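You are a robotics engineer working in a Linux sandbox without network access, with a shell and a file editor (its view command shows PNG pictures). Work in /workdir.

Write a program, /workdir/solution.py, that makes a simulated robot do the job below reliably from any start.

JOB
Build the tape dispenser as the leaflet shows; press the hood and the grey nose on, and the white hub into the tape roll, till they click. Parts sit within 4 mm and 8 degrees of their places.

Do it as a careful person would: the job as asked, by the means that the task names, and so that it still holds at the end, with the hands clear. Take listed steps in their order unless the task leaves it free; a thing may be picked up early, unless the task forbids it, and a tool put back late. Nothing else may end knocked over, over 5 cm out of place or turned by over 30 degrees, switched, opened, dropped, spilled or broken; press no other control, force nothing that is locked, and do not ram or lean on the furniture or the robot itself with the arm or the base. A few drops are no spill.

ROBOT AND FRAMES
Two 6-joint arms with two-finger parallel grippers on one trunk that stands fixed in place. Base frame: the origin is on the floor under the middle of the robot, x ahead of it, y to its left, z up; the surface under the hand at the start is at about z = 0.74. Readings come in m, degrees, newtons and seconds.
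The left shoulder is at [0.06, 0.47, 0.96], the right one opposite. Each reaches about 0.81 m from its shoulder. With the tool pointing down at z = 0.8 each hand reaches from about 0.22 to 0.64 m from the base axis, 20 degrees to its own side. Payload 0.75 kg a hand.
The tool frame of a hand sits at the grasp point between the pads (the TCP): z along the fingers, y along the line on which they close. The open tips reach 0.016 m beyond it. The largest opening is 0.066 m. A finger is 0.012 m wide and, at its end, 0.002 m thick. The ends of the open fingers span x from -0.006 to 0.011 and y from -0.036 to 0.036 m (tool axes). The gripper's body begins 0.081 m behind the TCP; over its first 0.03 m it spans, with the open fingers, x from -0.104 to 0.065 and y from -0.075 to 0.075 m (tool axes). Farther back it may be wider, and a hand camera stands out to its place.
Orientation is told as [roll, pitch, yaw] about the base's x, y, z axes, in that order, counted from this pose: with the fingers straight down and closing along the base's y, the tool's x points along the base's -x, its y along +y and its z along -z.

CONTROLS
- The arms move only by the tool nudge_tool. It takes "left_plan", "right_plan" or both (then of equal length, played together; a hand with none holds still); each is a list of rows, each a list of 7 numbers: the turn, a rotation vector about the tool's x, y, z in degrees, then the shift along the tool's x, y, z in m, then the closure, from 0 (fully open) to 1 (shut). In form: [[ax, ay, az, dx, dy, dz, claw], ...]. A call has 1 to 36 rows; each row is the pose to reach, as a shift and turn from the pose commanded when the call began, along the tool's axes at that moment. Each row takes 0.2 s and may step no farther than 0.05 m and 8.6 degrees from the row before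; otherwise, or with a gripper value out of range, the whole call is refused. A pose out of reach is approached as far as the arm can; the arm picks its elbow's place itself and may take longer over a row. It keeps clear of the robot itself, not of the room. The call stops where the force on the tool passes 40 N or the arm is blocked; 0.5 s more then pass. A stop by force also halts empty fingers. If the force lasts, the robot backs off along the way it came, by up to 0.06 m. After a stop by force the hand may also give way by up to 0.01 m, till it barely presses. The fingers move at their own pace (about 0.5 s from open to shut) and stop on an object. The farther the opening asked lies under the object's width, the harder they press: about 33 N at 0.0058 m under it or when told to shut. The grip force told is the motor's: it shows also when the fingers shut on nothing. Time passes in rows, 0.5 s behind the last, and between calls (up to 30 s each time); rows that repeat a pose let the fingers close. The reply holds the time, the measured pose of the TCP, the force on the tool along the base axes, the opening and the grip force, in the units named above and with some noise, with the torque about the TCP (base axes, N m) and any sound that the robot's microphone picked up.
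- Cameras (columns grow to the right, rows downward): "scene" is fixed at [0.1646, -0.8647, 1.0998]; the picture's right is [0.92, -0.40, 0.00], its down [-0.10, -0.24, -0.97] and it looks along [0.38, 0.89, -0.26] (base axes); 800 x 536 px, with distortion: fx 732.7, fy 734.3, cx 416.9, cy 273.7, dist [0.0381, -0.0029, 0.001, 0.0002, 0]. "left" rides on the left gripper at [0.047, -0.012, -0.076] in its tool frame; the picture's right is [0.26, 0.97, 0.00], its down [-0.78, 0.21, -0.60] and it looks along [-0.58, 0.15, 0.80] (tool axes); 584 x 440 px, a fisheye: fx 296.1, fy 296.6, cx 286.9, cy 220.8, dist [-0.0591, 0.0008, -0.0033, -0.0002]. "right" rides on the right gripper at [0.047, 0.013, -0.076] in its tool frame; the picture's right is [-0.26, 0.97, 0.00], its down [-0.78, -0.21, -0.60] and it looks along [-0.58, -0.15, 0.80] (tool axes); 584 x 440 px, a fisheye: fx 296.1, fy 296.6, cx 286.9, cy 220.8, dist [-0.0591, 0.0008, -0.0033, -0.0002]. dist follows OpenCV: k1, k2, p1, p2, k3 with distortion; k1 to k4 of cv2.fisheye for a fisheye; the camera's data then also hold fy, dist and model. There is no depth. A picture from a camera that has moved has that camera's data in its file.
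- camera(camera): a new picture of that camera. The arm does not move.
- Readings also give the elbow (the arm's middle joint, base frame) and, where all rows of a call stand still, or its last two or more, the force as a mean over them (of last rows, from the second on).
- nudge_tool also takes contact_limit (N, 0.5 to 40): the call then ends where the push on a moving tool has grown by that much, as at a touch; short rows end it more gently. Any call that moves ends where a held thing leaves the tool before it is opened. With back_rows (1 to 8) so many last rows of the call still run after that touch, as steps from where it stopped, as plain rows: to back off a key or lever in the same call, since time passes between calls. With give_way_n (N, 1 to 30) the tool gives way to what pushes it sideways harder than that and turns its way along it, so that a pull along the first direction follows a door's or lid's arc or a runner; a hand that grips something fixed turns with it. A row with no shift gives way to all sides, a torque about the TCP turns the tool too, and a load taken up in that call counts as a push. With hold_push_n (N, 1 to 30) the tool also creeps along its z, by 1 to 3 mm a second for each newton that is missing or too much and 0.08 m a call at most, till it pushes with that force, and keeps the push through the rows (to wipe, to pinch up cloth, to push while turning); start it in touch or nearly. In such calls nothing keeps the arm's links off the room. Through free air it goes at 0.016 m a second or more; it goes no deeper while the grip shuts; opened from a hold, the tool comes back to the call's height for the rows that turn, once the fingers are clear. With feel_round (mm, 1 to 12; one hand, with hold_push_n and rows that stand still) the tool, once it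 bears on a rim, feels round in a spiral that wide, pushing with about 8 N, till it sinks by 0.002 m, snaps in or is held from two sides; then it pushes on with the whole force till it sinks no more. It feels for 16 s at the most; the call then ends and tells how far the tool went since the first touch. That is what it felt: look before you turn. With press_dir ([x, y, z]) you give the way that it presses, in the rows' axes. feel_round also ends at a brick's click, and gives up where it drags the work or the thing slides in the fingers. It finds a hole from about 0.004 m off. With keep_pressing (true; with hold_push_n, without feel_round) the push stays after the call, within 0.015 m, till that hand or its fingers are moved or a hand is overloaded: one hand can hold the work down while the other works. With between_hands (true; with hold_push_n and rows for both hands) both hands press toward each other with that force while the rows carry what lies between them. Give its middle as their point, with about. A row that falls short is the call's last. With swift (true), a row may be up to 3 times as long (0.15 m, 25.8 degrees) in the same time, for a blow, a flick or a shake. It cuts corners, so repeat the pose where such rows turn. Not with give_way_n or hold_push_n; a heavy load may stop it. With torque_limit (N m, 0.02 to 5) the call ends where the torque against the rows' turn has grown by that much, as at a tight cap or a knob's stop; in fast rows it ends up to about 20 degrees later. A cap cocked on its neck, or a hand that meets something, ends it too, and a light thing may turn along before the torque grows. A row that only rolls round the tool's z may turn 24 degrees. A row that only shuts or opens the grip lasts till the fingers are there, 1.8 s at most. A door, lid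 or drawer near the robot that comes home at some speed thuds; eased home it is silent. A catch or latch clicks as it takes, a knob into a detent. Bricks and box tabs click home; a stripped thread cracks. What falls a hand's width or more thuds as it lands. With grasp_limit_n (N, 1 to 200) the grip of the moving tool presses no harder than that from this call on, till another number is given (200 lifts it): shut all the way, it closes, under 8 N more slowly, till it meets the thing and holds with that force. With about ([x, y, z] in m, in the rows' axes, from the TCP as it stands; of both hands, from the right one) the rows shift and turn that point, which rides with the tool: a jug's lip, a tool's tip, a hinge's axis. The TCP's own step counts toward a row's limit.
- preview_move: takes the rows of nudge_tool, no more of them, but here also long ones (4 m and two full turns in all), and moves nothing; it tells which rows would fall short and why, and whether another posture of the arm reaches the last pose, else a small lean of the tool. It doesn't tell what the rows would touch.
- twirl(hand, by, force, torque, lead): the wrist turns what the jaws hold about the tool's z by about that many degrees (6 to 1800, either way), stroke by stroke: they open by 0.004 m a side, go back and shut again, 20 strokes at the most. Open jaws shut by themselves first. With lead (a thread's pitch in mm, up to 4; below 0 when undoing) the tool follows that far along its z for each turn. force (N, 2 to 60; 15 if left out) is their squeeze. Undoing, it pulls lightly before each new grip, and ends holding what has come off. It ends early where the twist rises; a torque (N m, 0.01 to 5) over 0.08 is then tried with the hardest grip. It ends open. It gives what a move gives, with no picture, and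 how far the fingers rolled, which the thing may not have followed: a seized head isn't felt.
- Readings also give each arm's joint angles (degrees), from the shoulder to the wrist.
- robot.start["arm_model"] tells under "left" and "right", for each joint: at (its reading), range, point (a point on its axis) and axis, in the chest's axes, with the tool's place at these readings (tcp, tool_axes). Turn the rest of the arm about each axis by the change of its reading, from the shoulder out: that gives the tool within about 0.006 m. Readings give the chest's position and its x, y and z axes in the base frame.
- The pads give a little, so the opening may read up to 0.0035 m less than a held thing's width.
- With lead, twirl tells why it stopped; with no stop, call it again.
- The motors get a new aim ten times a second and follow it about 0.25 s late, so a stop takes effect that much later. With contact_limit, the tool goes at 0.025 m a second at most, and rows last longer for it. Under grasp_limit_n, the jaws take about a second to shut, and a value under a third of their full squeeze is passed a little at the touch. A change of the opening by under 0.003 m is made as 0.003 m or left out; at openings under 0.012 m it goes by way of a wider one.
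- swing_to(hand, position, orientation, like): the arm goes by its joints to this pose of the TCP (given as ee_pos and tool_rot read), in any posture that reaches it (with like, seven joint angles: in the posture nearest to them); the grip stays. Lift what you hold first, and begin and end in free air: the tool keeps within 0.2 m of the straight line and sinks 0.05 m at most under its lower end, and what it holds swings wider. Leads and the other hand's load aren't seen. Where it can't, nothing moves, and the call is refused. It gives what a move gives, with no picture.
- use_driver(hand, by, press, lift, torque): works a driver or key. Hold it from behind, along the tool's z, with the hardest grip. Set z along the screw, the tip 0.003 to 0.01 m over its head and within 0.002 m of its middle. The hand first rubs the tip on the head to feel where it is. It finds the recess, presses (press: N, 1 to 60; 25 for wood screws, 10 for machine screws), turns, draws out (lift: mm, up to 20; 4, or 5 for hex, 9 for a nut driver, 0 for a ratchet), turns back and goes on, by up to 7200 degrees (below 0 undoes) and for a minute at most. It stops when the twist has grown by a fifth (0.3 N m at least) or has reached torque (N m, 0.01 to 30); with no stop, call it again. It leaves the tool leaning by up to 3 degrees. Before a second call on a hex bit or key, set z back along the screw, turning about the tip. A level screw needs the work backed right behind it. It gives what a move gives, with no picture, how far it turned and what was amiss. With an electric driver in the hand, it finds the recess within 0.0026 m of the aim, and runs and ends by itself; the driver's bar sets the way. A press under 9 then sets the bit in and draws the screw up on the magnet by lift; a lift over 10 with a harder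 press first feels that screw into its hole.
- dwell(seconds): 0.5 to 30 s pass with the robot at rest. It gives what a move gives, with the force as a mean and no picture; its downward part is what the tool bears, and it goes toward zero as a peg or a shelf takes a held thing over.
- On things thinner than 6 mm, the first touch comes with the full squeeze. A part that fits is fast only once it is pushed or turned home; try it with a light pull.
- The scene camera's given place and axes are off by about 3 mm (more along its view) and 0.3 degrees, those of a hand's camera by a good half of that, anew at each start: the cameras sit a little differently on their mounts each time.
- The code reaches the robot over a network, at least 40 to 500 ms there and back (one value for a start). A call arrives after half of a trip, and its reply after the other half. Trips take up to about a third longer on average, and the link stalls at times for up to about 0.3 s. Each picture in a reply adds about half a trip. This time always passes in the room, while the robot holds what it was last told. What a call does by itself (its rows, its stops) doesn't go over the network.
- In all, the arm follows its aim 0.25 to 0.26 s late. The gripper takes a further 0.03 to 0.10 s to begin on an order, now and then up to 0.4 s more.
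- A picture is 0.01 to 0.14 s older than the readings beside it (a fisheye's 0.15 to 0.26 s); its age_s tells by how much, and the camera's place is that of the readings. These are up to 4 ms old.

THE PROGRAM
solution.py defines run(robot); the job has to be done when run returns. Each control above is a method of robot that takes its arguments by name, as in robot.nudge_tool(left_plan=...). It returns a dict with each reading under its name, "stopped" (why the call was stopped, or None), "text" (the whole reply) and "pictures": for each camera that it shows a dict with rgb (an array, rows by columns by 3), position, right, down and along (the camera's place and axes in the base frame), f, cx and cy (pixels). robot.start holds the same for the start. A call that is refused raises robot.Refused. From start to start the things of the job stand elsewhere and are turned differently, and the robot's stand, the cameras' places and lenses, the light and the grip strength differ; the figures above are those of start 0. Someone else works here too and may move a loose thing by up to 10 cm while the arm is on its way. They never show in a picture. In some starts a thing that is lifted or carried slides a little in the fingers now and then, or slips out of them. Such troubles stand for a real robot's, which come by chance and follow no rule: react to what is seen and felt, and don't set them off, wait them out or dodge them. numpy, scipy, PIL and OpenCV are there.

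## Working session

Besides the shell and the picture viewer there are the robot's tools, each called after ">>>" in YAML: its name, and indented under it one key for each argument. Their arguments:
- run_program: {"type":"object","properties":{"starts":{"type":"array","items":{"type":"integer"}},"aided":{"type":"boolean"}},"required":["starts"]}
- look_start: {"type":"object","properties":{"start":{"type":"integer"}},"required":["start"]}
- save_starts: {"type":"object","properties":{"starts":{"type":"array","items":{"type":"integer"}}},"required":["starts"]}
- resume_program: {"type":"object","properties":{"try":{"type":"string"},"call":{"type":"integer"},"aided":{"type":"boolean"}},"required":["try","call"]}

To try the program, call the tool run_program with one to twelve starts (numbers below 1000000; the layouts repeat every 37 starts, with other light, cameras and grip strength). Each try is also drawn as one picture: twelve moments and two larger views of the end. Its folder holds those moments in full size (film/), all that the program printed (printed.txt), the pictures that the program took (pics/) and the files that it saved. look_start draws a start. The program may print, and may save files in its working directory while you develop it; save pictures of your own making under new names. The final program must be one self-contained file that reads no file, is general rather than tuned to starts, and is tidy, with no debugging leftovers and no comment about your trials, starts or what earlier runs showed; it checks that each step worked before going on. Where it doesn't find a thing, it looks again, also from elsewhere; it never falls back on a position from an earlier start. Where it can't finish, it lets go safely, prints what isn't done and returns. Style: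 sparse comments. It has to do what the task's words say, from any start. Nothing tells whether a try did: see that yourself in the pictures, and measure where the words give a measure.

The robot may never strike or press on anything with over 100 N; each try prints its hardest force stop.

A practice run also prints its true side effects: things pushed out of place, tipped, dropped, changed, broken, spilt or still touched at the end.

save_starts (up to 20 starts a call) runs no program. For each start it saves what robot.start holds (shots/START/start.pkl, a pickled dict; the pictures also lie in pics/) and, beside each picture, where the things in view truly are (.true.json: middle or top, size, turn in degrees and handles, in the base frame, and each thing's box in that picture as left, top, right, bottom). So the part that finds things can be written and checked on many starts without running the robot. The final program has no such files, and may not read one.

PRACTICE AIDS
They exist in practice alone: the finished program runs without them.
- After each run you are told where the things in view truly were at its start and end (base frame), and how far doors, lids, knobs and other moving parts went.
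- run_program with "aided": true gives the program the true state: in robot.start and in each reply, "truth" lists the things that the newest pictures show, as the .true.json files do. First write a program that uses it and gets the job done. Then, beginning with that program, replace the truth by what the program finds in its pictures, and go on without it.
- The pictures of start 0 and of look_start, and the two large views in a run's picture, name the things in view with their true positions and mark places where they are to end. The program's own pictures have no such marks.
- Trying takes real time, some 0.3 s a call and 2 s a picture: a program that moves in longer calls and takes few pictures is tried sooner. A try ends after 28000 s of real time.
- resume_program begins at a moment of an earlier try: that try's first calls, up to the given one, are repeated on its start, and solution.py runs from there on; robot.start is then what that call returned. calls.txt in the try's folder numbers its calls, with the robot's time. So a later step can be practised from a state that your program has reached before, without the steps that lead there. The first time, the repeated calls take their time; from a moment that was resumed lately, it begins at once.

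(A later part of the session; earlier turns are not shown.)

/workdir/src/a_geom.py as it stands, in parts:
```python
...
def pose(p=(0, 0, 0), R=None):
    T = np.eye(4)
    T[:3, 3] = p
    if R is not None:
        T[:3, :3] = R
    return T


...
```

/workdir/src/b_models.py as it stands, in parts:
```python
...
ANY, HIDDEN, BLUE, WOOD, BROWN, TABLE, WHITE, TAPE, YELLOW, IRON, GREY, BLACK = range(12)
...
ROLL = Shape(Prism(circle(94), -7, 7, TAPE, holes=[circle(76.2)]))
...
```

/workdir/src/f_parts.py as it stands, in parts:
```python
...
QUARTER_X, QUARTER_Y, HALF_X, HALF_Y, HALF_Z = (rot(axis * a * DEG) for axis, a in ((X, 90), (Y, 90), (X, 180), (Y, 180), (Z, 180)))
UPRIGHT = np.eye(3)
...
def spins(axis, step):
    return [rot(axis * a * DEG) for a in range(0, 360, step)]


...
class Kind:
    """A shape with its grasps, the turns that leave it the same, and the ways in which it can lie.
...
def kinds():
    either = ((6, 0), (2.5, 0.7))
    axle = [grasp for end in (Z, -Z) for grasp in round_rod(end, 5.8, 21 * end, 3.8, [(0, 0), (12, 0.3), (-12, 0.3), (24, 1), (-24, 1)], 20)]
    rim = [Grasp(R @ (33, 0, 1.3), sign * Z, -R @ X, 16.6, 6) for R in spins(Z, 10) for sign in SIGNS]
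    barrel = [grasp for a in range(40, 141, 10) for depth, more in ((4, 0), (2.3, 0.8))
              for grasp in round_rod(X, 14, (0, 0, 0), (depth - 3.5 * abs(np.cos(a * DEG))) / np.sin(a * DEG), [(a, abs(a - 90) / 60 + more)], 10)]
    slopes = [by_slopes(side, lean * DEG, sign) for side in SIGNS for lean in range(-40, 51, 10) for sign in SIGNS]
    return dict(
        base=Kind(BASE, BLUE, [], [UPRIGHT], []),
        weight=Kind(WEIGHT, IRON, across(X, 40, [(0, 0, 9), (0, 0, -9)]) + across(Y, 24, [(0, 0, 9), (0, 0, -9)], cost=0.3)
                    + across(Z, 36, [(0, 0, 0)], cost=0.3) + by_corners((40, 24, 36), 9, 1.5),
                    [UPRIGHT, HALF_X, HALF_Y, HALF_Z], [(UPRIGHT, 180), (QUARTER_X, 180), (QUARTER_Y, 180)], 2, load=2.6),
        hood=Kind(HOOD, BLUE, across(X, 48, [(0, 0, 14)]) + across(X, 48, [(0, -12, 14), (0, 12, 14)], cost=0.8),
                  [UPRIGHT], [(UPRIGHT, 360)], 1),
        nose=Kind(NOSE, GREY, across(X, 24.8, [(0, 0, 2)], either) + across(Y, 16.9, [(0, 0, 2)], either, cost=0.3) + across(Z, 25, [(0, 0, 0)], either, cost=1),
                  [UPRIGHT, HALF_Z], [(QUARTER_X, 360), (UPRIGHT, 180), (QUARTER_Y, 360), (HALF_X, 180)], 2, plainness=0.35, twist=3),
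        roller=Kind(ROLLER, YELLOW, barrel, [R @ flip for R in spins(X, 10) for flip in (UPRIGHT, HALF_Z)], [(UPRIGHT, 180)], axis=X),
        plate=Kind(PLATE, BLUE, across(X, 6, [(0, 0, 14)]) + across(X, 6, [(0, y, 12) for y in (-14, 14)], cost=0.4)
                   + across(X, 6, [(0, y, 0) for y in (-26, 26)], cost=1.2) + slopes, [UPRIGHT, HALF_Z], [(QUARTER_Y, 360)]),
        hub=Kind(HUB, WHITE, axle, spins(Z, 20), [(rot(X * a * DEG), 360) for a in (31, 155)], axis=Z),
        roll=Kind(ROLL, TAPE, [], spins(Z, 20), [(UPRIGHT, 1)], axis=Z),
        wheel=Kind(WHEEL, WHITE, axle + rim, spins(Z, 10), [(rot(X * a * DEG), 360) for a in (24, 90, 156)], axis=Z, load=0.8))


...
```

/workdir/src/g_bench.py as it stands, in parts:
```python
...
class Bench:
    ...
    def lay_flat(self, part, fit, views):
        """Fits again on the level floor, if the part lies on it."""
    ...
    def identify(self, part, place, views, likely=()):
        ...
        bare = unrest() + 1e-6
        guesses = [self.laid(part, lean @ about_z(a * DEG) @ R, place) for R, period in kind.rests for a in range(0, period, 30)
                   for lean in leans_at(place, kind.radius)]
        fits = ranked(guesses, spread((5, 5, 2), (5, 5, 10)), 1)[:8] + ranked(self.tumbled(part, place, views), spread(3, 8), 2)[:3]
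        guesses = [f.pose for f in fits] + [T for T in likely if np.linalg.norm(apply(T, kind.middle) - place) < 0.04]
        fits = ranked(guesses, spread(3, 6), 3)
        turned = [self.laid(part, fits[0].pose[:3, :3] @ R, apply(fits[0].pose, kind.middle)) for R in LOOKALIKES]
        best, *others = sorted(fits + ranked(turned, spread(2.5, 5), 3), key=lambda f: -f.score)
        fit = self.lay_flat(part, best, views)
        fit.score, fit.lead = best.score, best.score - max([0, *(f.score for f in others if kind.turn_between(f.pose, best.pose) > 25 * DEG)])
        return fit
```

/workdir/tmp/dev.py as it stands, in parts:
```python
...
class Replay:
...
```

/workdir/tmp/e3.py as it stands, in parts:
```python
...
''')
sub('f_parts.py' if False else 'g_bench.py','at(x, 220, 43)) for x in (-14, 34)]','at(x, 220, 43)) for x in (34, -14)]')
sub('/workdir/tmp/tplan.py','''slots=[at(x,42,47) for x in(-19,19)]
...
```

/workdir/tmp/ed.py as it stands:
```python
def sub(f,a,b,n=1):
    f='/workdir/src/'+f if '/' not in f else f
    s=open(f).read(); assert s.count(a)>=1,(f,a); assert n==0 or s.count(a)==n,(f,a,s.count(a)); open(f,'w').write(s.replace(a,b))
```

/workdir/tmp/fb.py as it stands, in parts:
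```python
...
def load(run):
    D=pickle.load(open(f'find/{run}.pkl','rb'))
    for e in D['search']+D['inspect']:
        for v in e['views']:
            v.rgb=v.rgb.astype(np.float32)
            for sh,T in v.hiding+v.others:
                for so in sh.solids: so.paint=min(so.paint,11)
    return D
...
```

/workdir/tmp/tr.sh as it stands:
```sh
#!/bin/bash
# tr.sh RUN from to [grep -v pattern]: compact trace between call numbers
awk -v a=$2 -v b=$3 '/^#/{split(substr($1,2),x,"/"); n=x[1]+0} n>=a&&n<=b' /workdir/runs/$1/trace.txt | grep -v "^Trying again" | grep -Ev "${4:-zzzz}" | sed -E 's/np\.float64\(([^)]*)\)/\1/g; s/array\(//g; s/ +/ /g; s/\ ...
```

```bash
cd /workdir && tmp/tr.sh 021_start11 199 290; echo; tmp/tr.sh 021_start7 392 450; diff -r versions/v6 src | grep -c '^[<>]'
```

```text
#199 confirm 0.65 191 [ 0.07 0.19 -0.26 0.07 -0.16 -0.28] loc 0.62
#199 seated [-0.49 0.66 -0.26 0.07 -0.16 0.01] False
#205 inspect tape roll 2 (1.03, 0.0, 0.9, 842, [ -0.05, 0.02, 0.11, 123.79, 130.58, 0.09]))
#209 again tape roll 4 (1.0, 0.01, 0.88, 1733, [ -0.04, 0.01, 0.11, -178.12, 25.73, -0.03]))
#209 hub route 9.4 0 [('right', 6, False, 'air', 72), ('left', 6, False, 'seat', 12)]
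#212 confirm 0.78 342 [ 0.06 0.2 -0.33 0.23 0.07 0. ] loc 0.68
#215 at grasp [ 0.12 -0.69 1.1 0.23 0.17 -0.24]
#216 TROUBLE the fingers missed the hub
#223 inspect hub 2 (0.78, 0.3, 0.73, 658, [ 0.06, -0.13, 0.1 , -0.24, -0.1 , -4.44]))
#223 hub route 9.5 0 [('right', 6, False, 'air', 73), ('left', 6, False, 'seat', 12)]
#226 confirm 0.81 193 [ 0.11 -0.02 -0.22 -0.54 0.28 -0. ] loc 0.74
#229 at grasp [ 1.07 1.71 -0.5 -0.29 0.38 -0.15]
#233 at grasp [-0.89 0.63 0.08 0.14 -0.25 -0.13]
#235 grip 0.84 154 [-1.17 -0.43 0.75 -0.48 -0.56 -0.11] loc 0.74 gap 0.0044
#237 grip 0.83 153 [ 0.17 0.11 -0.07 -0.1 -0.01 -0.03] loc 0.77 gap 0.0044
#237 hub route 7.0 1 [('right', 6, False, 'air', 73), ('left', 6, False, 'seat', 12)]
#242 grip 0.64 57 [ 0.09 -0.16 0.15 0.04 0.16 0.02] loc 0.66 gap 0.0044
#244 passing 0.61 293 [ 1.22 -0.25 -2.14 0.78 2.56 -0.43] loc 0.73
#246 passing 0.61 326 [ 1.52 -0.21 -0.56 0.6 0.87 -1.48] loc 0.74
#248 passing 0.73 322 [-3.29 1.66 -1.13 -2.87 -4.5 0.22] loc 0.71
#252 grip 0.74 296 [ 0.82 -0.57 -1.27 -0.19 -0.74 -0.1 ] loc 0.72 gap 0.0044
#254 hub route 0.7 1 [('left', 6, False, 'seat', 17)]
#258 grip 0.58 355 [-0.01 -0.04 0.41 0.15 0.28 0.02] loc 0.8 gap 0.0044
#260 grip 0.63 352 [-0.94 0.24 -0.23 -0.31 -0.29 -0.09] loc 0.84 gap 0.0044
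#260 hover [ 1.92 0.6 18.96 0.04 -0.4 -0. ] foot [2.11 0.62] servo [ 1.53 -1.12 2.39]
#262 grip 0.56 344 [-0.51 0.24 0.06 -0.37 -0.32 -0.09] loc 0.84 gap 0.0046
#262 hover [ 1.44 1.22 17.82 0.29 0.16 0. ] foot [1.36 1.35] servo [ 1.51 -0.29 1.5 ]
#264 grip 0.59 342 [-0.23 0.13 -0.03 -0.15 -0.18 -0.04] loc 0.83 gap 0.0044
#264 hover [ 1.06 1.71 17.8 0.38 0.07 0. ] foot [1.03 1.88] servo [1.01 0.5 1.33]
#266 grip 0.57 347 [-1.17 0.74 0.39 0.35 0.23 0.1 ] loc 0.83 gap 0.0046
#266 hover [ 0.25 1.58 17.04 -0.21 -0.05 -0. ] foot [0.27 1.48] servo [ 0.14 -0.74 1.35]
#268 grip 0.59 347 [-0.11 0.09 0.03 0.3 0.45 0.08] loc 0.84 gap 0.0048
#268 hover [ 0.2 1.36 17.03 -0.51 -0.11 -0. ] foot [0.25 1.12] servo [0. 0.42 0.59]
#269 sunk [ 4.2 -2.06 16.57 -0.85 -0.74 -0. ] [-13.77 8.15 20.2 ] 
#269 sunk [ 4.2 -2.06 16.57 -0.85 -0.74 -0. ] [-13.77 8.15 20.2 ] 
#271 grip 0.54 336 [-0.38 0.08 -0.03 1.88 1.64 0.38] loc 0.79 gap 0.0046
#273 grip 0.53 344 [ 0.6 -0.25 0.24 0.39 0.67 0.12] loc 0.7 gap 0.0046
#273 hover [-0.47 1.96 16.45 -0.87 0.03 -0. ] foot [0.48 1.55] servo [ 0.57 0.87 -0.46]
#275 grip 0.58 347 SLID [-0.51 0.35 -0.32 1.41 2.08 0.25] loc 0.7 gap 0.0046
#275 hover [ 0.16 0.84 17.17 -2.69 0.03 -0. ] foot [0.14 0.43] servo [-0.02 0.22 0.23]
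#276 sunk [ 6.16 -1.46 16.31 -1.17 -1. -0. ] [-10.47 9.34 18.4 ] 
#276 sunk [ 6.16 -1.46 16.31 -1.17 -1. -0. ] [-10.47 9.34 18.4 ] 
#278 grip 0.53 353 [ 0.43 0.03 -0.34 -0.16 1.71 0.22] loc 0.73 gap 0.0046
#280 grip 0.52 359 [ 0.37 -0.3 0.02 0.45 0.76 0.14] loc 0.68 gap 0.0048
#280 hover [-0.57 -0.53 17.34 -1.15 0.16 -0. ] foot [0.64 1.07] servo [-0.17 -0.82 0.24]
#282 grip 0.57 355 [-0.02 0.36 0.08 -0.29 0.23 -0.03] loc 0.65 gap 0.0046
#282 hover [-0.61 2.83 17.94 0.25 0.22 0. ] foot [0.71 2.95] servo [-0.01 1.73 1.37]
#284 grip 0.56 362 SLID [-0.63 -0.47 2.47 1.35 2.48 0.43] loc 0.66 gap 0.0048
#284 hover [ 1.37 -0.68 16.47 -3.25 0.2 -0. ] foot [1.27 2.21] servo [ 1.02 -0.39 2.53]
#286 grip 0.56 422 SLID [ 0.1 -0.15 0.03 1.25 3.22 0.94] loc 0.64 gap 0.0048
#286 hover [ 0.88 -1.52 16.59 -3.66 0.56 -0. ] foot [0.62 3.25] servo [ 0.95 -0.9 0.16]
#288 grip 0.59 484 SLID [ 0.3 0.05 -0.04 2.05 3.26 -0.11] loc 0.62 gap 0.005
#288 hover [-0.72 -2.75 16.57 -3.9 0.18 -0. ] foot [0.8 4.59] servo [-0.42 -2.11 -0.18]
#290 grip 0.42 498 [ 1.94 1.18 -0.77 -0.17 0.81 0.11] loc 0.65 gap 0.0048
#290 hover [-2.41 1.06 19.39 -0.32 0.68 0. ] foot [2.73 0.91] servo [0.09 1.28 1.82]

#392 confirm 0.64 183 [ 0.21 0.17 -0.51 0.1 -0.36 -0.27] loc 0.61
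#392 seated [ 0.39 0.62 -0.51 0.1 -0.36 -0.1 ] False
#398 inspect tape roll 2 (0.92, 0.0, 0.8, 840, [ -0.06, 0. , 0.14, 123.75, 130.55, 0.15]))
#402 again tape roll 4 (0.9, 0.0, 0.8, 1735, [ -0.05, 0.02, 0.16, -92.63, 154.24, -0.01]))
#402 hub route 9.9 0 [('right', 6, False, 'air', 91), ('left', 6, False, 'seat', 12)]
#405 confirm 0.79 340 [ 0. 0. -0.04 -0.21 -0.39 -0. ] loc 0.67
#408 at grasp [-3.34 0.53 0.92 0.2 -0.61 0.11]
#412 at grasp [-1.34 -0.28 0.52 0.17 0.23 -0.11]
#414 grip 0.62 328 [ 1.91 -0. -0.23 0.5 1.17 0.14] loc 0.63 gap 0.0047
#416 grip 0.61 326 [-0.13 0.1 -0.04 -0.17 -0.51 0.1 ] loc 0.62 gap 0.0047
#416 hub route 7.0 1 [('right', 6, False, 'air', 91), ('left', 6, False, 'seat', 12)]
#421 grip 0.57 291 [-0.15 -0.2 0.22 -0.16 0.41 0.07] loc 0.66 gap 0.0047
#423 passing 0.46 309 [ 0.93 -2.55 -2.04 0.11 1. -1.5 ] loc 0.59
#425 passing 0.44 351 [-0.63 0.27 -0.47 0.9 0.16 0.88] loc 0.59
#427 passing 0.42 372 [-0.57 0.96 -0.43 -0.35 0.55 0.05] loc 0.58
#431 grip 0.45 353 [ 0.74 0.72 0.21 1.4 0.26 -0.43] loc 0.6 gap 0.0045
#432 hub route 0.4 1 [('left', 6, False, 'seat', 12)]
#436 grip 0.63 396 SLID [ 1.75 -0.48 -2.36 1.28 0.11 0.12] loc 0.74 gap 0.0045
#438 grip 0.6 399 SLID [ 1.35 -1.42 1.71 -2.68 -3.83 -1. ] loc 0.75 gap 0.0047
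#438 hover [ 0.73 0.5 17.66 -3.63 -3. -0.01] foot [2.15 1.22] servo [0.67 0.38 2.5 ]
#440 grip 0.61 380 SLID [-0.34 0.08 -0.55 -1.86 -2.6 -1.42] loc 0.77 gap 0.0045
#440 hover [ 1.29 -0.25 17.64 -2.33 -2.54 -0. ] foot [2.5 1.34] servo [-0.48 1.27 0.65]
#442 grip 0.61 387 [-0.16 0.52 -0.08 -0.09 -0.07 -0.03] loc 0.76 gap 0.0045
#442 hover [-0. -1.46 19.23 -0.11 -0.1 -0. ] foot [0.04 1.52] servo [-1.14 -0.91 2.57]
#444 grip 0.55 379 [-0.59 0.4 0.18 -0.21 -0.57 -0.05] loc 0.77 gap 0.0047
#444 hover [ 1.29 -0.93 17.61 -0.49 -0.51 -0. ] foot [1.53 1.16] servo [-0.13 0.01 1.23]
#446 grip 0.57 368 [-0.3 0.37 0.26 -0.05 -0.49 0.02] loc 0.74 gap 0.0045
#446 hover [-0.04 -1.32 17.16 -0.33 -0.17 -0. ] foot [0.04 1.47] servo [-1.25 -0.79 1.08]
#447 sunk [ 0.16 -0.31 16.54 -0.28 -0.58 -0. ] [-6. -0.41 27.8 ] 
#447 sunk [ 0.16 -0.31 16.54 -0.28 -0.58 -0. ] [-6. -0.41 27.8 ] 
#449 grip 0.61 360 [ 0.53 -0.62 -0.26 0.66 -0.99 0.08] loc 0.72 gap 0.0047
74
```

```bash
cd /workdir/tmp && cat > e1.py <<'EOF'
from ed import sub
sub('f_parts.py','''        roll=Kind(ROLL, TAPE, [], spins(Z, 20), [(UPRIGHT, 1)], axis=Z),''','''        roll=Kind(ROLL, TAPE, [], [R @ flip for R in spins(Z, 20) for flip in (UPRIGHT, HALF_X)], [(UPRIGHT, 1)], axis=Z),''')
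sub('g_bench.py','''        fit = self.lay_flat(part, best, views)
''','''        fit = self.lay_flat(part, best, views)
        fit.pose = max((fit.pose @ pose(R=R) for R in kind.same), key=lambda T: round(T[2, 2], 3))
''')
EOF
python3 e1.py; cd ..; tmp/tr.sh 021_start11 0 78 "confirm|grip|at grasp"; echo; tmp/tr.sh 021_start16 0 350 "confirm|grip|at grasp|survey|hover" | awk 'NR<=60'
```

```text
#0 PLAN {'weight': 20, 'hood': 3, 'nose': 5, 'roller': 7}
#4 survey left 0.164 0.423 1
#7 survey left 0.109 0.313 1
#9 survey left 0.079 0.226 1
#11 survey left 0.062 0.176 1
#14 survey left 0.048 0.125 1
#17 survey left 0.034 0.1 1
#17 hood candidates [(0.97, 0.69, [-127., -294., 21.])), (0.18, 0.4, [ -1., -59., 12.])), (0.19, 0.24, [-7., 7., 44.]))]
#17 weight candidates [(1.27, 0.82, [ 97., -85., 18.])), (1.51, 0.85, [ 19., -351., 3.])), (0.4, 0.27, [-200., 37., 7.]))]
#17 weight candidates [(1.27, 0.82, [ 97., -85., 18.])), (0.4, 0.27, [-200., 37., 7.]))]
#17 nose candidates [(1.48, 0.84, [-210., 34., -0.])), (0.37, 0.31, [-189., 39., 8.])), (0.1, 0.18, [-171., 93., 12.]))]
#25 inspect weight 2 (1.33, 0.34, 0.83, 324, [-0. , 0.09, -0.02, -0. , 0.01, -0.01]))
#25 weight route 3.1 0 [('right', 40, False, 'seat', 40)]
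#34 weight route 1.3 1 [('right', 40, False, 'seat', 42)]
#35 INJECTED weight [104. -79. 86.]
#36 TROUBLE the right arm was stopped on its way
The weight has fallen.
#43 inspect weight 2 (0.34, 0.05, 0.29, 236, [ 17.82, 5.37, 1.31, -9.75, -168.06, 57.02]))
#44 weight candidates [(1.33, 0.97, [141., -60., 3.])), (0.41, 0.41, [ 8., 267., 36.])), (0.31, 0.27, [-52., 241., 21.]))]
#48 inspect weight 2 None
#49 weight candidates [(1.28, 0.88, [141., -60., 3.])), (0.42, 0.44, [ 8., 266., 37.])), (0.1, 0.18, [ 24., 125., 14.]))]
#55 inspect weight 2 None
#56 weight candidates [(1.31, 0.85, [141., -60., 3.])), (0.44, 0.49, [ 13., -119., 34.])), (0.41, 0.42, [ 8., 265., 37.]))]
#66 inspect weight 2 None
#67 weight candidates [(1.16, 0.87, [141., -60., 3.])), (0.4, 0.37, [ 7., 268., 43.])), (0.09, 0.27, [ 23., 124., 13.]))]
#71 inspect weight 2 None
#72 weight candidates [(1.24, 0.83, [141., -60., 3.])), (0.4, 0.42, [ 8., 266., 35.])), (0.41, 0.38, [ -30., -118., 33.]))]
STEP FAILED the weight is not to be found
#78 inspect hood 2 (0.81, 0.35, 0.61, 839, [-0.11, 0.33, 0.3 , 0.05, 0.04, -0.1 ]))
#78 hood route 1.5 0 [('right', 48, False, 'seat', 30)]

#0 PLAN {'weight': 16, 'hood': 23, 'nose': 18, 'side plate': 25, 'hub with the roll': 16}
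#21 hood candidates [(0.91, 0.6, [-153., -267., 21.])), (0.12, 0.08, [149., 85., 19.])), (0.06, 0.17, [ -6., -70., 44.]))]
#21 weight candidates [(1.47, 0.81, [134., 92., 3.])), (1.33, 0.8, [115., -65., 14.]))]
#21 weight candidates [(1.33, 0.8, [115., -65., 14.])), (0.35, 0.23, [-148., -33., 20.]))]
#21 nose candidates [(1.53, 0.78, [-149., -27., 9.]))]
#27 inspect weight 2 (1.47, 0.42, 0.83, 347, [ 0.05, 0.16, -0.14, -0.38, -0.5 , 0.15]))
#27 weight route 11.4 0 [('right', 24, False, 'board', 65), ('right', 24, False, 'seat', 40)]
#45 weight route 5.8 1 [('right', 24, False, 'board', 70), ('right', 24, False, 'seat', 40)]
#46 INJECTED weight [123. -60. 66.]
#47 TROUBLE the right arm was stopped on its way
The weight has fallen.
#54 inspect weight 2 (1.48, 0.35, 0.82, 349, [ 10.07, -21.51, -11.88, -67.04, 92.63, 136.23]))
#54 TROUBLE the weight is out of reach
#61 inspect weight 2 (1.44, 0.48, 0.84, 364, [-0. , -0.05, -0.05, 0.01, 0.03, 0.68]))
#61 weight route 8.9 0 [('left', 40, False, 'seat', 55)]
#76 TROUBLE the left arm was stopped on its way
#79 weight route 4.3 1 [('left', 40, False, 'seat', 56)]
#81 TROUBLE the left arm was stopped on its way
#83 weight route 4.4 1 [('left', 40, False, 'seat', 56)]
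#85 TROUBLE the left arm was stopped on its way
#87 weight route 4.6 1 [('left', 40, False, 'seat', 56)]
#89 TROUBLE the left arm was stopped on its way
#91 weight route 4.5 1 [('left', 40, False, 'seat', 56)]
#93 TROUBLE the left arm was stopped on its way
#95 weight route 4.3 1 [('left', 40, False, 'seat', 56)]
#97 TROUBLE the left arm was stopped on its way
#99 weight route 4.8 1 [('left', 40, False, 'seat', 56)]
#101 TROUBLE the left arm was stopped on its way
#103 weight route 5.2 1 [('left', 40, False, 'seat', 56)]
#105 TROUBLE the left arm was stopped on its way
#107 weight route 5.6 1 [('left', 40, False, 'seat', 57)]
#109 TROUBLE the left arm was stopped on its way
#111 weight route 5.8 1 [('left', 40, False, 'seat', 57)]
#113 TROUBLE the left arm was stopped on its way
#115 weight route 7.1 1 [('left', 40, False, 'board', 33), ('right', 40, False, 'seat', 45)]
#117 TROUBLE the left arm was stopped on its way
#119 weight route 7.1 1 [('left', 40, False, 'board', 33), ('right', 40, False, 'seat', 45)]
#121 TROUBLE the left arm was stopped on its way
#123 weight route 7.0 1 [('left', 40, False, 'board', 33), ('right', 40, False, 'seat', 45)]
#125 TROUBLE the left arm was stopped on its way
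#127 weight route 7.0 1 [('left', 40, False, 'board', 33), ('right', 40, False, 'seat', 45)]
#129 TROUBLE the left arm was stopped on its way
#131 weight route 7.1 1 [('left', 40, False, 'board', 33), ('right', 40, False, 'seat', 45)]
#133 TROUBLE the left arm was stopped on its way
#135 weight route 7.1 1 [('left', 40, False, 'board', 33), ('right', 40, False, 'seat', 45)]
#137 TROUBLE the left arm was stopped on its way
#139 weight route 7.1 1 [('left', 40, False, 'board', 33), ('right', 40, False, 'seat', 45)]
#141 TROUBLE the left arm was stopped on its way
#143 weight route 7.1 1 [('left', 40, False, 'board', 33), ('right', 40, False, 'seat', 45)]
#145 TROUBLE the left arm was stopped on its way
#147 weight route 4.6 1 [('left', 40, False, 'seat', 55)]
#149 TROUBLE the left arm was stopped on its way
#151 weight route 4.5 1 [('left', 40, False, 'seat', 55)]
#154 TROUBLE the left arm was stopped on its way
#156 weight route 4.5 1 [('left', 40, False, 'seat', 55)]
#158 TROUBLE the left arm was stopped on its way
#160 weight route 4.0 1 [('left', 40, False, 'seat', 54)]
#163 TROUBLE the left arm was stopped on its way
#165 weight route 4.8 1 [('left', 40, False, 'seat', 55)]
#167 TROUBLE the left arm was stopped on its way
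```

```bash
cd /workdir/tmp && cat calls.py rp.py; python3 calls.py 021_start16 70 100 | cut -c1-190
```

```text
"""calls.py RUN a b | stops : summary of calls"""
from dev import *
D=pickle.load(open(glob.glob(f'../runs/{sys.argv[1]}')[0]+'/log.pkl','rb')); L=D['log']
sel=[i for i,l in enumerate(L) if l[2].get('stopped')] if sys.argv[2]=='stops' else range(int(sys.argv[2])-1,int(sys.argv[3]))
for i in sel:
    n,k,r=L[i]
    if n=='camera': print(i+1,'camera',k['camera']); continue
    side='left' if 'left_plan' in k or k.get('hand')=='left' else 'right'; plan=k.get(side+'_plan')
    print(i+1,n[:5],side[0],plan and len(plan),plan and np.array(plan[-1])*[1,1,1,1e3,1e3,1e3,1],'q',np.array(r[side+'_joint angles'])[[0,1,3,4,5,6]].round(1),'F',r[side+'_contact_force'],'z %.4f'%r[side+'_ee_pos'][2],'gap',r[side+'_finger_gap'],r.get('heard',''),str(r['stopped'] or '')[:int(sys.argv[4]) if len(sys.argv)>4 else 60])
"""replay(run, program=None): replays a run offline with that run's own solution.py (or current src + program); LOOKS holds every hand picture"""
from dev import *
import io,contextlib
def replay(run,program=None,stop=None,quiet=True):
    R=Replay(run,stop); G={'__name__':'x'}
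    code=open(R.dir+'/solution.py').read() if program is None else ''.join(open(f).read() for f in sorted(glob.glob('/workdir/src/*.py'))+['/workdir/tmp/rec.py',program])
    exec(compile(code,'sol','exec'),G); G['Recorder'].save=lambda s,**k:None
    LOOKS=[]; B=G['Bench']; old=B.locate
    def locate(self,arm,view,*a,**k):
        G['bench']=self; guess=view.pose; r=old(self,arm,view,*a,**k); LOOKS.append(types.SimpleNamespace(view=view,things=self.things(),others=self.clutter(arm),arm=arm,n=R.n,guess=guess,q=arm.q,held=arm.held)); return r
    B.locate=locate
    try:
        with contextlib.redirect_stdout(io.StringIO() if quiet else sys.stdout): G['run'](R)
    except EndOfLog: pass
    except Exception as e: print('replay error',repr(e))
    return G,LOOKS
def look_at_call(LOOKS,n): return min(LOOKS,key=lambda l:abs(l.n-n))
def overlay(l,scale=1.5,crop=None):
    v=l.view; im=show(v,l.things,l.others,scale=scale,crop=None)
    if l.held:
        h=v.hiding; v.hiding=h[:2]; c=Contour(v,[(h[2][0],v.pose@h[2][1])],l.things,2.5); v.hiding=h
        for p in (c.uv if c.count else []): cv2.circle(im,tuple(int(t) for t in ((p+0.5)*scale-0.5)*16),12,(0,255,255),-1,cv2.LINE_AA,4)
    if crop: x0,y0,x1,y1=[int(t*scale) for t in crop]; im=im[y0:y1,x0:x1]
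    cv2.putText(im,f'#{l.n}',(3,14),0,0.5,(255,255,255)); return im
if __name__=='__main__':
    ns=[int(a) for a in sys.argv[2:]]; G,L=replay(sys.argv[1],stop=max(ns)+1); ims=[overlay(look_at_call(L,n),1.4 if len(ns)<3 else 1) for n in ns]
    w=2 if len(ims)<5 else 3
    ims+=[ims[0]*0]*(-len(ims)%w if len(ims)>1 else 0); cv2.imwrite('/workdir/tmp/o.png',np.vstack([np.hstack(ims[i:i+w]) for i in range(0,len(ims),w)]))
70 nudge l 5 [  0.35  -2.68  -0.3  -32.92  -2.14 -52.11   0.18] q [30.9 61.3 45.9 -8.3 38.6 11.2] F [27.9, -18.0, -7.8] z 0.7995 gap 0.054  
71 nudge l 7 [-0.37  2.57  0.35 29.17  2.8  35.13  0.18] q [30.9 63.9 43.4 -8.1 38.7 11.1] F [-24.7, 15.5, 4.6] z 0.7848 gap 0.054  
72 nudge l 4 [-0.02 -0.3  -0.13  4.12  0.14 15.22  0.18] q [30.8 66.6 41.3 -8.5 37.9 11.2] F [-24.8, 14.8, 5.4] z 0.7687 gap 0.054  
73 camera left
74 nudge l 3 [0. 0. 0. 0. 0. 0. 1.] q [30.8 66.8 40.9 -8.4 38.  11. ] F [-19.3, 11.1, 5.5] z 0.7687 gap 0.0395  
75 camera left
76 nudge l 13 [  0.02  -0.46   0.1  -19.16   1.09 -27.47   1.  ] q [30.8 66.7 40.  -8.1 39.4 10.8] F [7.7, -4.9, 0.5] z 0.7726 gap 0.0395  stopped in row 7 (left hand): the force on the tool
77 nudge l 3 [0. 0. 0. 0. 0. 0. 1.] q [30.8 66.8 40.  -8.1 39.4 10.8] F [-1.4, 1.1, -0.1] z 0.7723 gap 0.0395  
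78 nudge l 15 [  0.03  -1.76   0.14 -26.54   1.02 -30.42   1.  ] q [30.8 66.6 39.  -8.2 40.  11. ] F [2.4, -0.8, -0.6] z 0.7798 gap 0.0395  stopped in row 8 (left hand): the force on the too
79 camera left
80 swing l None None q [30.8 66.7 38.8 -8.  39.4 10.4] F [16.3, -11.4, -5.3] z 0.7822 gap 0.0395  
81 nudge l 33 [  0.52  -5.18  -0.03 -44.98  -0.42 -39.     1.  ] q [30.8 66.5 38.3 -7.9 38.7 10.3] F [14.6, -9.4, -2.5] z 0.7888 gap 0.0395  stopped in row 8 (left hand): the force on the to
82 nudge l 3 [0. 0. 0. 0. 0. 0. 1.] q [30.8 66.5 38.3 -7.9 38.7 10.3] F [-19.8, 12.5, -0.7] z 0.7886 gap 0.0395  
83 camera left
84 swing l None None q [30.8 66.5 38.2 -7.9 37.9 10.4] F [12.0, -7.3, -4.2] z 0.7910 gap 0.0395  
85 nudge l 24 [  0.13  -2.73  -0.13 -21.86   0.09 -16.42   1.  ] q [30.8 66.1 37.2 -7.6 37.9 10. ] F [13.4, -7.2, -1.0] z 0.8034 gap 0.0395  stopped in row 8 (left hand): the force on the to
86 nudge l 3 [0. 0. 0. 0. 0. 0. 1.] q [30.8 66.1 37.2 -7.6 37.8 10. ] F [11.8, -6.5, -0.4] z 0.8029 gap 0.0395  
87 camera left
88 swing l None None q [30.8 66.1 37.4 -7.8 37.  10.2] F [8.5, -4.6, -5.3] z 0.8041 gap 0.0395  
89 nudge l 24 [  0.05  -2.58  -0.08 -20.94   0.27 -15.66   1.  ] q [30.8 66.  37.4 -7.9 36.5 10.3] F [13.6, -7.2, -0.9] z 0.8061 gap 0.0395  stopped in row 4 (left hand): the force on the to
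90 nudge l 3 [0. 0. 0. 0. 0. 0. 1.] q [30.8 66.1 37.4 -7.9 36.5 10.3] F [10.8, -6.3, -1.4] z 0.8056 gap 0.0395  
91 camera left
92 swing l None None q [30.8 66.1 37.5 -8.  35.6 10.4] F [-3.7, 2.7, -5.0] z 0.8071 gap 0.0395  
93 nudge l 24 [  0.09  -2.75  -0.16 -21.85   0.16 -15.68   1.  ] q [30.8 65.9 36.1 -7.6 35.8  9.8] F [4.5, -2.1, -0.6] z 0.8188 gap 0.0395  stopped in row 6 (left hand): the force on the too
94 nudge l 3 [0. 0. 0. 0. 0. 0. 1.] q [30.8 65.9 36.1 -7.6 35.9  9.8] F [1.7, -1.3, -1.4] z 0.8181 gap 0.0395  
95 camera left
96 swing l None None q [30.8 65.9 36.1 -7.7 35.4  9.8] F [-2.6, 2.0, -3.3] z 0.8190 gap 0.0395  
97 nudge l 24 [  0.02  -2.35  -0.05 -21.1    0.33 -15.57   1.  ] q [30.8 65.9 35.4 -7.4 34.9  9.3] F [-3.8, 2.0, -0.3] z 0.8260 gap 0.0395  stopped in row 7 (left hand): the force on the too
98 nudge l 3 [0. 0. 0. 0. 0. 0. 1.] q [30.8 65.9 35.4 -7.4 34.9  9.4] F [-3.8, 2.6, -0.7] z 0.8257 gap 0.0395  
99 camera left
100 swing l None None q [30.8 65.9 35.4 -7.5 34.5  9.5] F [-5.3, 4.0, -4.0] z 0.8265 gap 0.0395  
```

```bash
cd /workdir/tmp && cat ../src/d_kin.py | sed -n 1,70p; cat > aims.py <<'EOF'
"""aims.py RUN n..: joint aims of these calls"""
from dev import *
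import io,contextlib
ns=[int(a) for a in sys.argv[2:]]; R=Replay(sys.argv[1],max(ns)+1); G={'__name__':'x'}
exec(compile(open(R.dir+'/solution.py').read(),'sol','exec'),G); G['Recorder'].save=lambda s,**k:None
old=G['Arm'].send; out=sys.stdout
def send(self,aims,gap=None,**o):
    n=R.n+1; q0=self.q.copy(); a0=self.aim.copy(); r=old(self,aims,gap,**o)
    if n in ns:
        print(n,'crook',np.degrees(self.chain.crook),'q0',np.degrees(q0)[1:5],'aim0',np.degrees(a0)[1:5],'-> q',np.degrees(self.q)[1:5],R.log[n-1][2]['stopped'],file=out)
        print(np.degrees(np.array(aims))[:16,[1,2,4]].T,file=out)
    return r
G['Arm'].send=send
try:
    with contextlib.redirect_stdout(io.StringIO()): G['run'](R)
except EndOfLog: pass
EOF
python3 aims.py 021_start16 76 78 81 85 | cut -c1-420; python3 - <<'EOF'
import pickle,glob
n=s=0
for f in glob.glob('/workdir/runs/02*/log.pkl')+glob.glob('/workdir/runs/019*/log.pkl'):
    for nm,k,r in pickle.load(open(f,'rb'))['log']:
        if nm=='swing_to':
            n+=1
            if r['stopped']: s+=1; print(f[14:28],r['stopped'][:100])
print(n,s)
EOF
```

```text
# ---------------------------------------------------------------- the arms' geometry

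DOWN = np.diag([-1.0, 1.0, -1.0])


def about_y(a):
    c, s = np.cos(a), np.sin(a)
    return np.array([[c, 0, s], [0, 1, 0], [-s, 0, c]])


def about_z(a):
    c, s = np.cos(a), np.sin(a)
    return np.array([[c, -s, 0], [s, c, 0], [0, 0, 1]])


def read_pose(reply, side):
    return pose(reply[side + "_ee_pos"], Rotation.from_euler("xyz", reply[side + "_tool_rot"], degrees=True).as_matrix() @ DOWN)


class Chain:
    """Waist, shoulder, elbow and a three-joint wrist, in the base frame."""

    def __init__(self, model, chest):
        joints = [0, 1, 3, 4, 5, 6]
        point = np.array(model["point"])[joints]
        self.signs = np.where(np.arange(6) % 3 == 0, np.sign(model["axis"][0][2]), 1.0)
        self.signs[5] = self.signs[0]
        self.low, self.high = np.sort(np.array(model["range"])[joints] * self.signs[:, None] * DEG, 1).T
        self.shoulder = point[1] + np.round(chest, 3)
        upper = point[2] - point[1]
        self.upper, self.fore, self.hand = (np.linalg.norm(v) for v in (upper, point[4] - point[2], model["tcp"] - point[4]))
        waist = model["at"][0] * self.signs[0] * DEG
        self.crook = np.arctan2(upper @ about_z(waist)[:, 0], upper[2]) - model["at"][1] * DEG

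    def links(self, q):
        """The tool's pose, and each joint's place and axis."""
        R0 = about_z(q[0])
        elbow = self.shoulder + R0 @ about_y(q[1] + self.crook)[:, 2] * self.upper
        R2 = R0 @ about_y(q[1] + q[2])
        wrist = elbow + R2[:, 2] * self.fore
        R4 = R2 @ about_z(q[3]) @ about_y(q[4])
        tool = pose(wrist + R4[:, 2] * self.hand, R4 @ about_z(q[5]))
        return (tool, np.array([self.shoulder, self.shoulder, elbow, wrist, wrist, wrist]),
                np.array([Z, R0[:, 1], R0[:, 1], R2[:, 2], R4[:, 1], R4[:, 2]]))

    def tool(self, q):
        return self.links(q)[0]

    def jacobian(self, q, point=None):
        tool, places, axes = self.links(q)
        return np.vstack([np.cross(axes, (tool[:3, 3] if point is None else point) - places).T, axes.T])

    def solve(self, T):
        """Joint angles for one pose or many, with the wrist bent forward; NaN out of reach."""
        x, y, z = np.moveaxis(T[..., :3, 3] - T[..., :3, 2] * self.hand - self.shoulder, -1, 0)
        bend = (x * x + y * y + z * z - self.upper ** 2 - self.fore ** 2) / (2 * self.upper * self.fore)
        bend = np.arccos(np.where(np.abs(bend) < 1, bend, np.nan))
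        lean = np.arctan2(np.hypot(x, y), z) - np.arctan2(self.fore * np.sin(bend), self.upper + self.fore * np.cos(bend))
        waist = np.arctan2(y, x)
        c, s, cw, sw = (f(a)[..., None] for a in (lean + bend, waist) for f in (np.cos, np.sin))
        outward, across = cw * T[..., 0, :3] + sw * T[..., 1, :3], cw * T[..., 1, :3] - sw * T[..., 0, :3]
        under, along = c * outward - s * T[..., 2, :3], s * outward + c * T[..., 2, :3]
        return np.stack([waist, lean - self.crook, bend + self.crook, np.arctan2(across[..., 2], under[..., 2]),
                         np.arccos(np.clip(along[..., 2], -1, 1)), np.arctan2(along[..., 1], -along[..., 0])], -1)

    def slack(self, q):
        """The least angle that is left to a joint's stop. The shoulder needs little, so its angle counts fourfold."""
        return (np.minimum(q - self.low, self.high - q) * (1, 4, 1, 1, 1, 1)).min(-1)


76 crook 11.224766631633381 q0 [66.8  40.95  8.31 37.85] aim0 [66.45 39.81  8.41 38.03] -> q [66.69 40.1   8.14 39.38] stopped in row 7 (left hand): the force on the tool passed its limit at 40 N (the readings are from after the stop); the commanded pose is now the measured one
[[62.23 62.04 61.51 60.74 59.88 59.11 58.58 58.39 62.26 62.35 62.44]
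 [39.58 39.57 39.53 39.47 39.4  39.35 39.3  39.29 40.69 41.09 41.48]
 [38.03 37.32 37.95 38.86 39.88 40.79 41.42 41.64 41.64 40.6  39.9 ]]
78 crook 11.224766631633381 q0 [66.69 40.16  8.16 39.32] aim0 [66.69 40.1   8.14 39.38] -> q [66.48 39.33  8.24 39.78] stopped in row 8 (left hand): the force on the tool passed its limit at 40 N (the readings are from after the stop); the commanded pose is now the measured one
[[62.12 62.02 61.74 61.3  60.77 60.2  59.67 59.23 58.95 58.85 62.73 62.82 62.9 ]
 [38.79 38.78 38.75 38.71 38.67 38.62 38.57 38.53 38.51 38.5  39.9  40.22 40.53]
 [39.38 38.69 39.04 39.57 40.22 40.91 41.56 42.09 42.43 42.55 42.55 41.59 40.97]]
81 crook 11.224766631633381 q0 [66.71 38.66  7.84 39.45] aim0 [64.16 38.43  8.22 39.04] -> q [66.5  38.32  7.86 38.68] stopped in row 8 (left hand): the force on the tool passed its limit at 40 N (the readings are from after the stop); the commanded pose is now the measured one
[[62.13 62.11 62.05 61.94 61.8  61.62 61.4  61.15 60.87 60.57 60.24 59.9  59.54 59.17 58.8  58.42]
 [37.29 37.29 37.29 37.28 37.28 37.27 37.26 37.25 37.24 37.22 37.21 37.19 37.18 37.16 37.15 37.13]
 [39.04 39.04 39.04 39.04 39.04 38.75 38.77 38.8  38.84 38.88 38.92 38.96 39.   39.05 39.1  39.14]]
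85 crook 11.224766631633381 q0 [66.54 38.18  7.88 37.88] aim0 [63.97 37.82  7.9  37.61] -> q [66.13 37.17  7.66 37.86] stopped in row 8 (left hand): the force on the tool passed its limit at 40 N (the readings are from after the stop); the commanded pose is now the measured one
[[61.95 61.92 61.83 61.69 61.51 61.27 61.   60.7  60.37 60.03 59.69 59.35 59.02 58.72 58.45 58.22]
 [36.81 36.81 36.8  36.79 36.78 36.76 36.74 36.72 36.7  36.68 36.66 36.63 36.61 36.59 36.57 36.56]
 [37.61 37.61 37.61 37.61 37.18 37.23 37.28 37.35 37.41 37.48 37.55 37.62 37.69 37.75 37.8  37.85]]
217 0
```

```bash
cd /workdir/tmp && python3 calls.py 021_start16 101 280 0 | grep -v "camera\|l 3 \[0. 0\|swing" | awk 'NR%3==1 || NR>38' | sed -E 's/ +/ /g; s/gap.*//' | cut -c1-150; python3 - <<'EOF'
import pickle
L=pickle.load(open('/workdir/runs/021_start16/log.pkl','rb'))['log']
print(L[75][2]['text'][:900]); print([ (i+1,L[i][2]['time']) for i in (73,75,76,77,79,80)])
EOF
```

```text
101 nudge l 24 [ -0.07 -2.3 -0.15 -21.26 0.6 -14.86 1. ] q [30.8 65.9 35.7 -7.5 33.8 9.5] F [8.8, -5.8, 0.3] z 0.8265 
113 nudge l 24 [ 0.03 -2.32 -0.04 -21.7 0.13 -14.1 1. ] q [30.8 65.8 34.1 -7.4 31.2 9.4] F [11.0, -6.7, -0.5] z 0.8470 
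125 nudge l 24 [ -0.14 -2.91 0.03 -27.54 0.64 -14.78 1. ] q [30.8 65.6 30.4 -6.5 29.3 7.9] F [12.3, -7.8, 0.1] z 0.8836 
137 nudge l 15 [-0.12 -0.76 0.05 -5.55 0.41 -1.76 1. ] q [30.8 65.6 25. -5.7 28.7 6.9] F [0.8, -0.8, -2.0] z 0.9295 
149 nudge l 15 [-0.13 -0.84 0.11 -8.7 0.45 -3.39 1. ] q [30.8 64.4 18. -5.1 30.2 6.1] F [-17.6, 10.9, -1.8] z 1.0000 
158 nudge l 15 [-0.19 -0.75 0.22 -5.01 0.61 -1.52 1. ] q [30.8 64.5 18.4 -5.2 28.3 6.7] F [-17.0, 10.7, -2.6] z 1.0013 
167 nudge l 14 [ 0.37 -1.09 0.18 -13.51 -4.71 -6.93 1. ] q [30.7 63.6 19.5 2.5 30.4 16.3] F [-20.8, 11.6, -3.2] z 0.9966 
176 nudge l 36 [ 0.5 11.35 -22.59 60.5 0.52 11.17 1. ] q [30.7 63. 17.5 7.2 34. 21.8] F [-7.6, 4.3, -0.6] z 1.0106 
185 nudge l 36 [ -3.04 9.44 -20.28 46.44 26.65 13.84 1. ] q [30.8 61.8 25.5 28.8 43.6 49.9] F [0.5, -0.1, 0.5] z 0.9491 
197 nudge l 36 [ -4.93 6.79 -15.28 23.44 45.01 20.76 1. ] q [30.9 61.5 22. 32.9 47.9 57.3] F [-20.9, 11.8, -4.5] z 0.9757 
209 nudge l 36 [ -4.86 5.2 -13.5 11.35 43.82 20.38 1. ] q [30.9 60.6 24.9 39.4 48.4 60. ] F [12.6, -6.8, 0.1] z 0.9744 
218 nudge l 26 [-16. 3.93 -42.62 -29.48 150.53 55.31 1. ] q [31.4 61. 46.6 60.7 53.4 87.4] F [-4.4, 1.3, 1.5] z 0.8520 
226 nudge l 8 [ -0.7 -0.37 -1.77 -17.17 0.71 2.29 1. ] q [31. 63. 46.3 60.8 54.9 87.8] F [5.0, -2.7, 2.0] z 0.8309 
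230 nudge l 8 [-0.02 -0.03 0.15 -8.85 -0.11 6.26 1. ] q [31.1 66.2 45.2 61.8 53.5 85.8] F [-8.4, 5.9, 4.6] z 0.8034 
231 nudge l 6 [-0.27 -0.3 0.01 -2.64 2.37 3.26 1. ] q [31.3 66.4 44.9 62.1 53.4 85.5] F [-17.7, 10.8, 6.9] z 0.8031 
233 nudge l 12 [ 4.54 -1.66 0.1 77.78 -10.47 -35.87 1. ] q [29.8 68.4 43.8 65.8 56.9 80.1] F [-11.1, 5.1, 1.0] z 0.7974 
235 nudge l 12 [ 2.43 2.47 3.18 72.85 -11.85 -39.34 1. ] q [29.8 68.1 44.2 66. 56.8 79.8] F [-15.5, 8.8, 1.7] z 0.7984 
238 nudge l 13 [ 5.25 4.65 8.44 113.18 -21.56 -58.46 1. ] q [29.8 59. 42.7 65.5 57.3 81.1] F [9.3, -5.4, -9.6] z 0.9125 
239 nudge l 36 [-12.54 -13.52 47.49 -11.71 50.95 26.45 1. ] q [36. 55.4 46.5 44.2 57.5 48.6] F [9.6, -5.9, -10.0] z 0.8794 
240 nudge l 36 [-17.09 -4.95 47.46 17.16 36.8 16.43 1. ] q [42.2 52.7 50.4 22.4 58. 16.5] F [4.4, -3.7, -10.7] z 0.8501 
241 nudge l 36 [-29.48 11.58 84.82 32.2 10.65 -5.59 1. ] q [ 53.1 47.7 57.7 -15.8 59. -39. ] F [18.5, -24.0, -6.4] z 0.8517 
242 nudge l 23 [-13.7 21.05 67.31 -13.11 12.8 -50.38 1. ] q [ 61.7 44. 62.6 -45.7 60.4 -84.2] F [10.8, -17.2, -8.0] z 0.9042 
243 nudge l 12 [ 9.28 -3.72 7.41 -89.16 -45.67 84.65 1. ] q [ 61.6 53.2 63.2 -45.9 60.2 -83.9] F [2.1, -3.0, 3.0] z 0.8068 
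245 nudge l 6 [ 0.61 0.34 0.26 -9.72 -1.63 13.37 1. ] q [ 61.5 55. 63. -46.9 59.6 -82.7] F [0.5, -2.4, 2.5] z 0.7904 
246 nudge l 3 [-0.54 0.09 -0.6 -0.12 4.21 1.52 1. ] q [ 61.5 56. 62.2 -46.8 59.6 -82.8] F [-10.4, 21.3, 3.5] z 0.7849 
247 nudge l 3 [0. 0. 0. 0. 0. 0. 0.27] q [ 61.5 56. 62.2 -46.7 59.6 -82.7] F [0.5, -2.8, -1.7] z 0.7848 
248 nudge l 9 [ -1.42 0.07 -0.96 26.64 3.19 -53.97 0.27] q [ 62.9 51.1 63.8 -45.4 62.2 -84.1] F [11.9, -20.1, -7.6] z 0.8239 
250 nudge l 26 [ 48.54 -5.92 -136.39 109.68 -456.43 -155.22 0.27] q [ 7.4 -18.2 116.9 -6.4 80.3 -14.7] F [12.2, -2.1, 2.2] z 1.0198 
251 nudge l 5 [ 5.63 0.29 -19.78 56.88 -5.68 1.57 0.27] q [ -0.7 -28.9 125. -0.7 83.1 -3.8] F [11.4, -0.6, 3.9] z 1.0199 
252 nudge r 18 [ -25.2 35.8 72.53 -198.89 473.62 203.61 0.42] q [38.3 55.4 55.7 44.1 59.2 94.9] F [-17.0, -14.7, 4.6] z 0.8215 
254 nudge r 7 [-0.61 -0.51 -0.97 -9.66 1.25 24.8 0.42] q [39.2 58.7 53.9 44.3 56.9 94.3] F [-11.5, -10.0, 4.5] z 0.7969 
255 nudge r 4 [ 0.04 -0.24 0.73 -6.04 -0.32 14.58 0.42] q [39.9 60.9 52.6 44.3 56. 94.7] F [-15.0, -14.0, 5.9] z 0.7816 
257 nudge r 4 [ -0.73 0.56 -0.7 23.53 0.18 -45.3 0.42] q [38.9 56.8 55.8 44.3 57.6 94.8] F [20.3, 17.1, -8.4] z 0.8069 
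258 nudge r 6 [ 0.63 -0.59 0.03 -18.48 0.49 28.92 0.42] q [39.1 58.8 53.5 43.5 57.4 94.9] F [-16.7, -15.6, 4.8] z 0.7971 
259 nudge r 4 [-0.07 0.1 0.14 -5.36 -0.66 15.25 0.42] q [39.7 61. 52.2 43.9 56.4 94.7] F [-18.3, -16.3, 6.0] z 0.7815 
261 nudge r 3 [0. 0. 0. 0. 0. 0. 1.] q [39.7 61. 52.1 44.1 56.2 94.4] F [-13.8, -11.7, 5.4] z 0.7820 
263 nudge r 11 [ -0.04 0.34 0.32 23.25 -1.16 -26.95 1. ] q [39.8 57.3 52.5 43. 58.4 97.1] F [3.9, 2.7, 1.8] z 0.8176 
265 nudge r 6 [ -6.5 4.36 -5.62 74.7 12.52 -76.73 1. ] q [39.8 50.2 53.8 43.3 58. 96.6] F [-2.8, -1.2, -10.3] z 0.8886 
266 nudge r 23 [ 31.24 -30.36 -138.89 -60.88 19.44 -8.36 1. ] q [ 45.2 48.7 55.1 0.4 53.1 -16.6] F [11.5, 11.0, -6.9] z 0.8585 
267 nudge r 20 [ 19.25 25.71 -118.87 -23.58 -47.47 -29.28 1. ] q [ 49.6 47.6 55.7 -35.2 49.5 -111.5] F [8.6, 8.5, -7.6] z 0.8989 
268 nudge r 6 [ -5.96 -6.34 -3.74 -75.78 24.34 67.86 1. ] q [ 49.6 54.2 55.3 -35.2 50. -111.7] F [-8.0, -10.2, 2.4] z 0.8264 
270 nudge r 8 [ -1.44 2.12 0.04 -13.26 2.86 15.87 1. ] q [ 50.3 56. 56.5 -40.7 48.5 -105.8] F [4.1, 5.5, 3.0] z 0.8080 
272 nudge r 3 [ 0.19 -0.31 -0.46 -2.79 -0.54 6.2 1. ] q [ 50.3 57. 55.9 -40.6 48.5 -106.5] F [-15.7, -18.8, 3.3] z 0.8010 
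273 nudge r 2 [-0. -0. 0. -1.62 -0. 1.95 1. ] q [ 50.3 57.6 55.7 -40.4 48.5 -106.6] F [-15.9, -18.4, 1.7] z 0.7950 
274 nudge r 2 [-0.16 -0.55 0.61 -8.24 1.17 7.01 1. ] q [ 50.3 58.2 55.7 -40.3 47.9 -106.1] F [-5.3, -4.4, 3.2] z 0.7889 
275 nudge r 3 [0. 0. 0. 0. 0. 0. 0.52] q [ 50.3 58.2 55.7 -40.3 47.8 -106.1] F [3.3, 4.5, -0.6] z 0.7885 
276 nudge r 5 [ 0.95 0.97 0.34 27.37 -3.72 -54.36 0.52] q [ 51.3 53.1 58.5 -39.5 50.4 -106.7] F [16.9, 20.5, -7.8] z 0.8250 
278 nudge r 3 [ 0.75 0.74 0.59 9.45 -2.02 -9.47 0. ] q [ 51.4 51.6 58.9 -39.2 50.5 -106.9] F [17.3, 20.7, -5.6] z 0.8380 
279 nudge r 7 [ 14.16 -0.13 24.79 89.66 42.95 111.7 0. ] q [ 35.8 62.9 41. -18.6 33.6 -111.5] F [-21.5, -15.2, 5.2] z 0.8295 
280 nudge r 3 [ -1.54 -1.07 -0.08 -12.47 15.49 14.93 0. ] q [ 35.5 65.5 39.6 -17.9 34.1 -112.2] F [-24.7, -17.9, 2.7] z 0.8059 
time: 262.3
left_ee_pos: [0.6685, 0.1278, 0.7726]
left_tool_rot: [2.1, -34.4, -25.4]
left_contact_force: [7.7, -4.9, 0.5]
left_ft_torque: [0.11, 0.25, 0.03]
left_finger_gap: 0.0395
left_finger_force: 29.7
left_joint angles: [30.8, 66.7, 0.0, 40.0, -8.1, 39.4, 10.8]
left_elbow: [0.3169, 0.3168, 1.0241]
right_ee_pos: [0.2531, -0.4643, 1.02]
right_tool_rot: [0.9, -0.6, -1.5]
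right_contact_force: [0.6, 0.6, 0.9]
right_ft_torque: [-0.09, 0.03, -0.02]
right_finger_gap: 0.0658
right_finger_force: 0.1
right_joint angles: [0.8, -31.9, 0.0, 126.9, 0.9, 84.4, 2.1]
right_elbow: [-0.0481, -0.471, 1.2461]
left joints allow a turn about the tool's z of: [180.0, -160.0]
chest position: [0.0, 0.0, 0.96]
chest axes: [[1.0, 0.0, -0.0001], [0.0, 1.0, 0.0], [0.0001, 0.0, 1.0]]
stops so far: 1, the hardest at 40 N
stopped in row 7 (left hand): the force on the tool passed its limit at 40 N (the readings are f
[(74, 259.8), (76, 262.3), (77, 263.6), (78, 265.8), (80, 267.6), (81, 269.9)]
```

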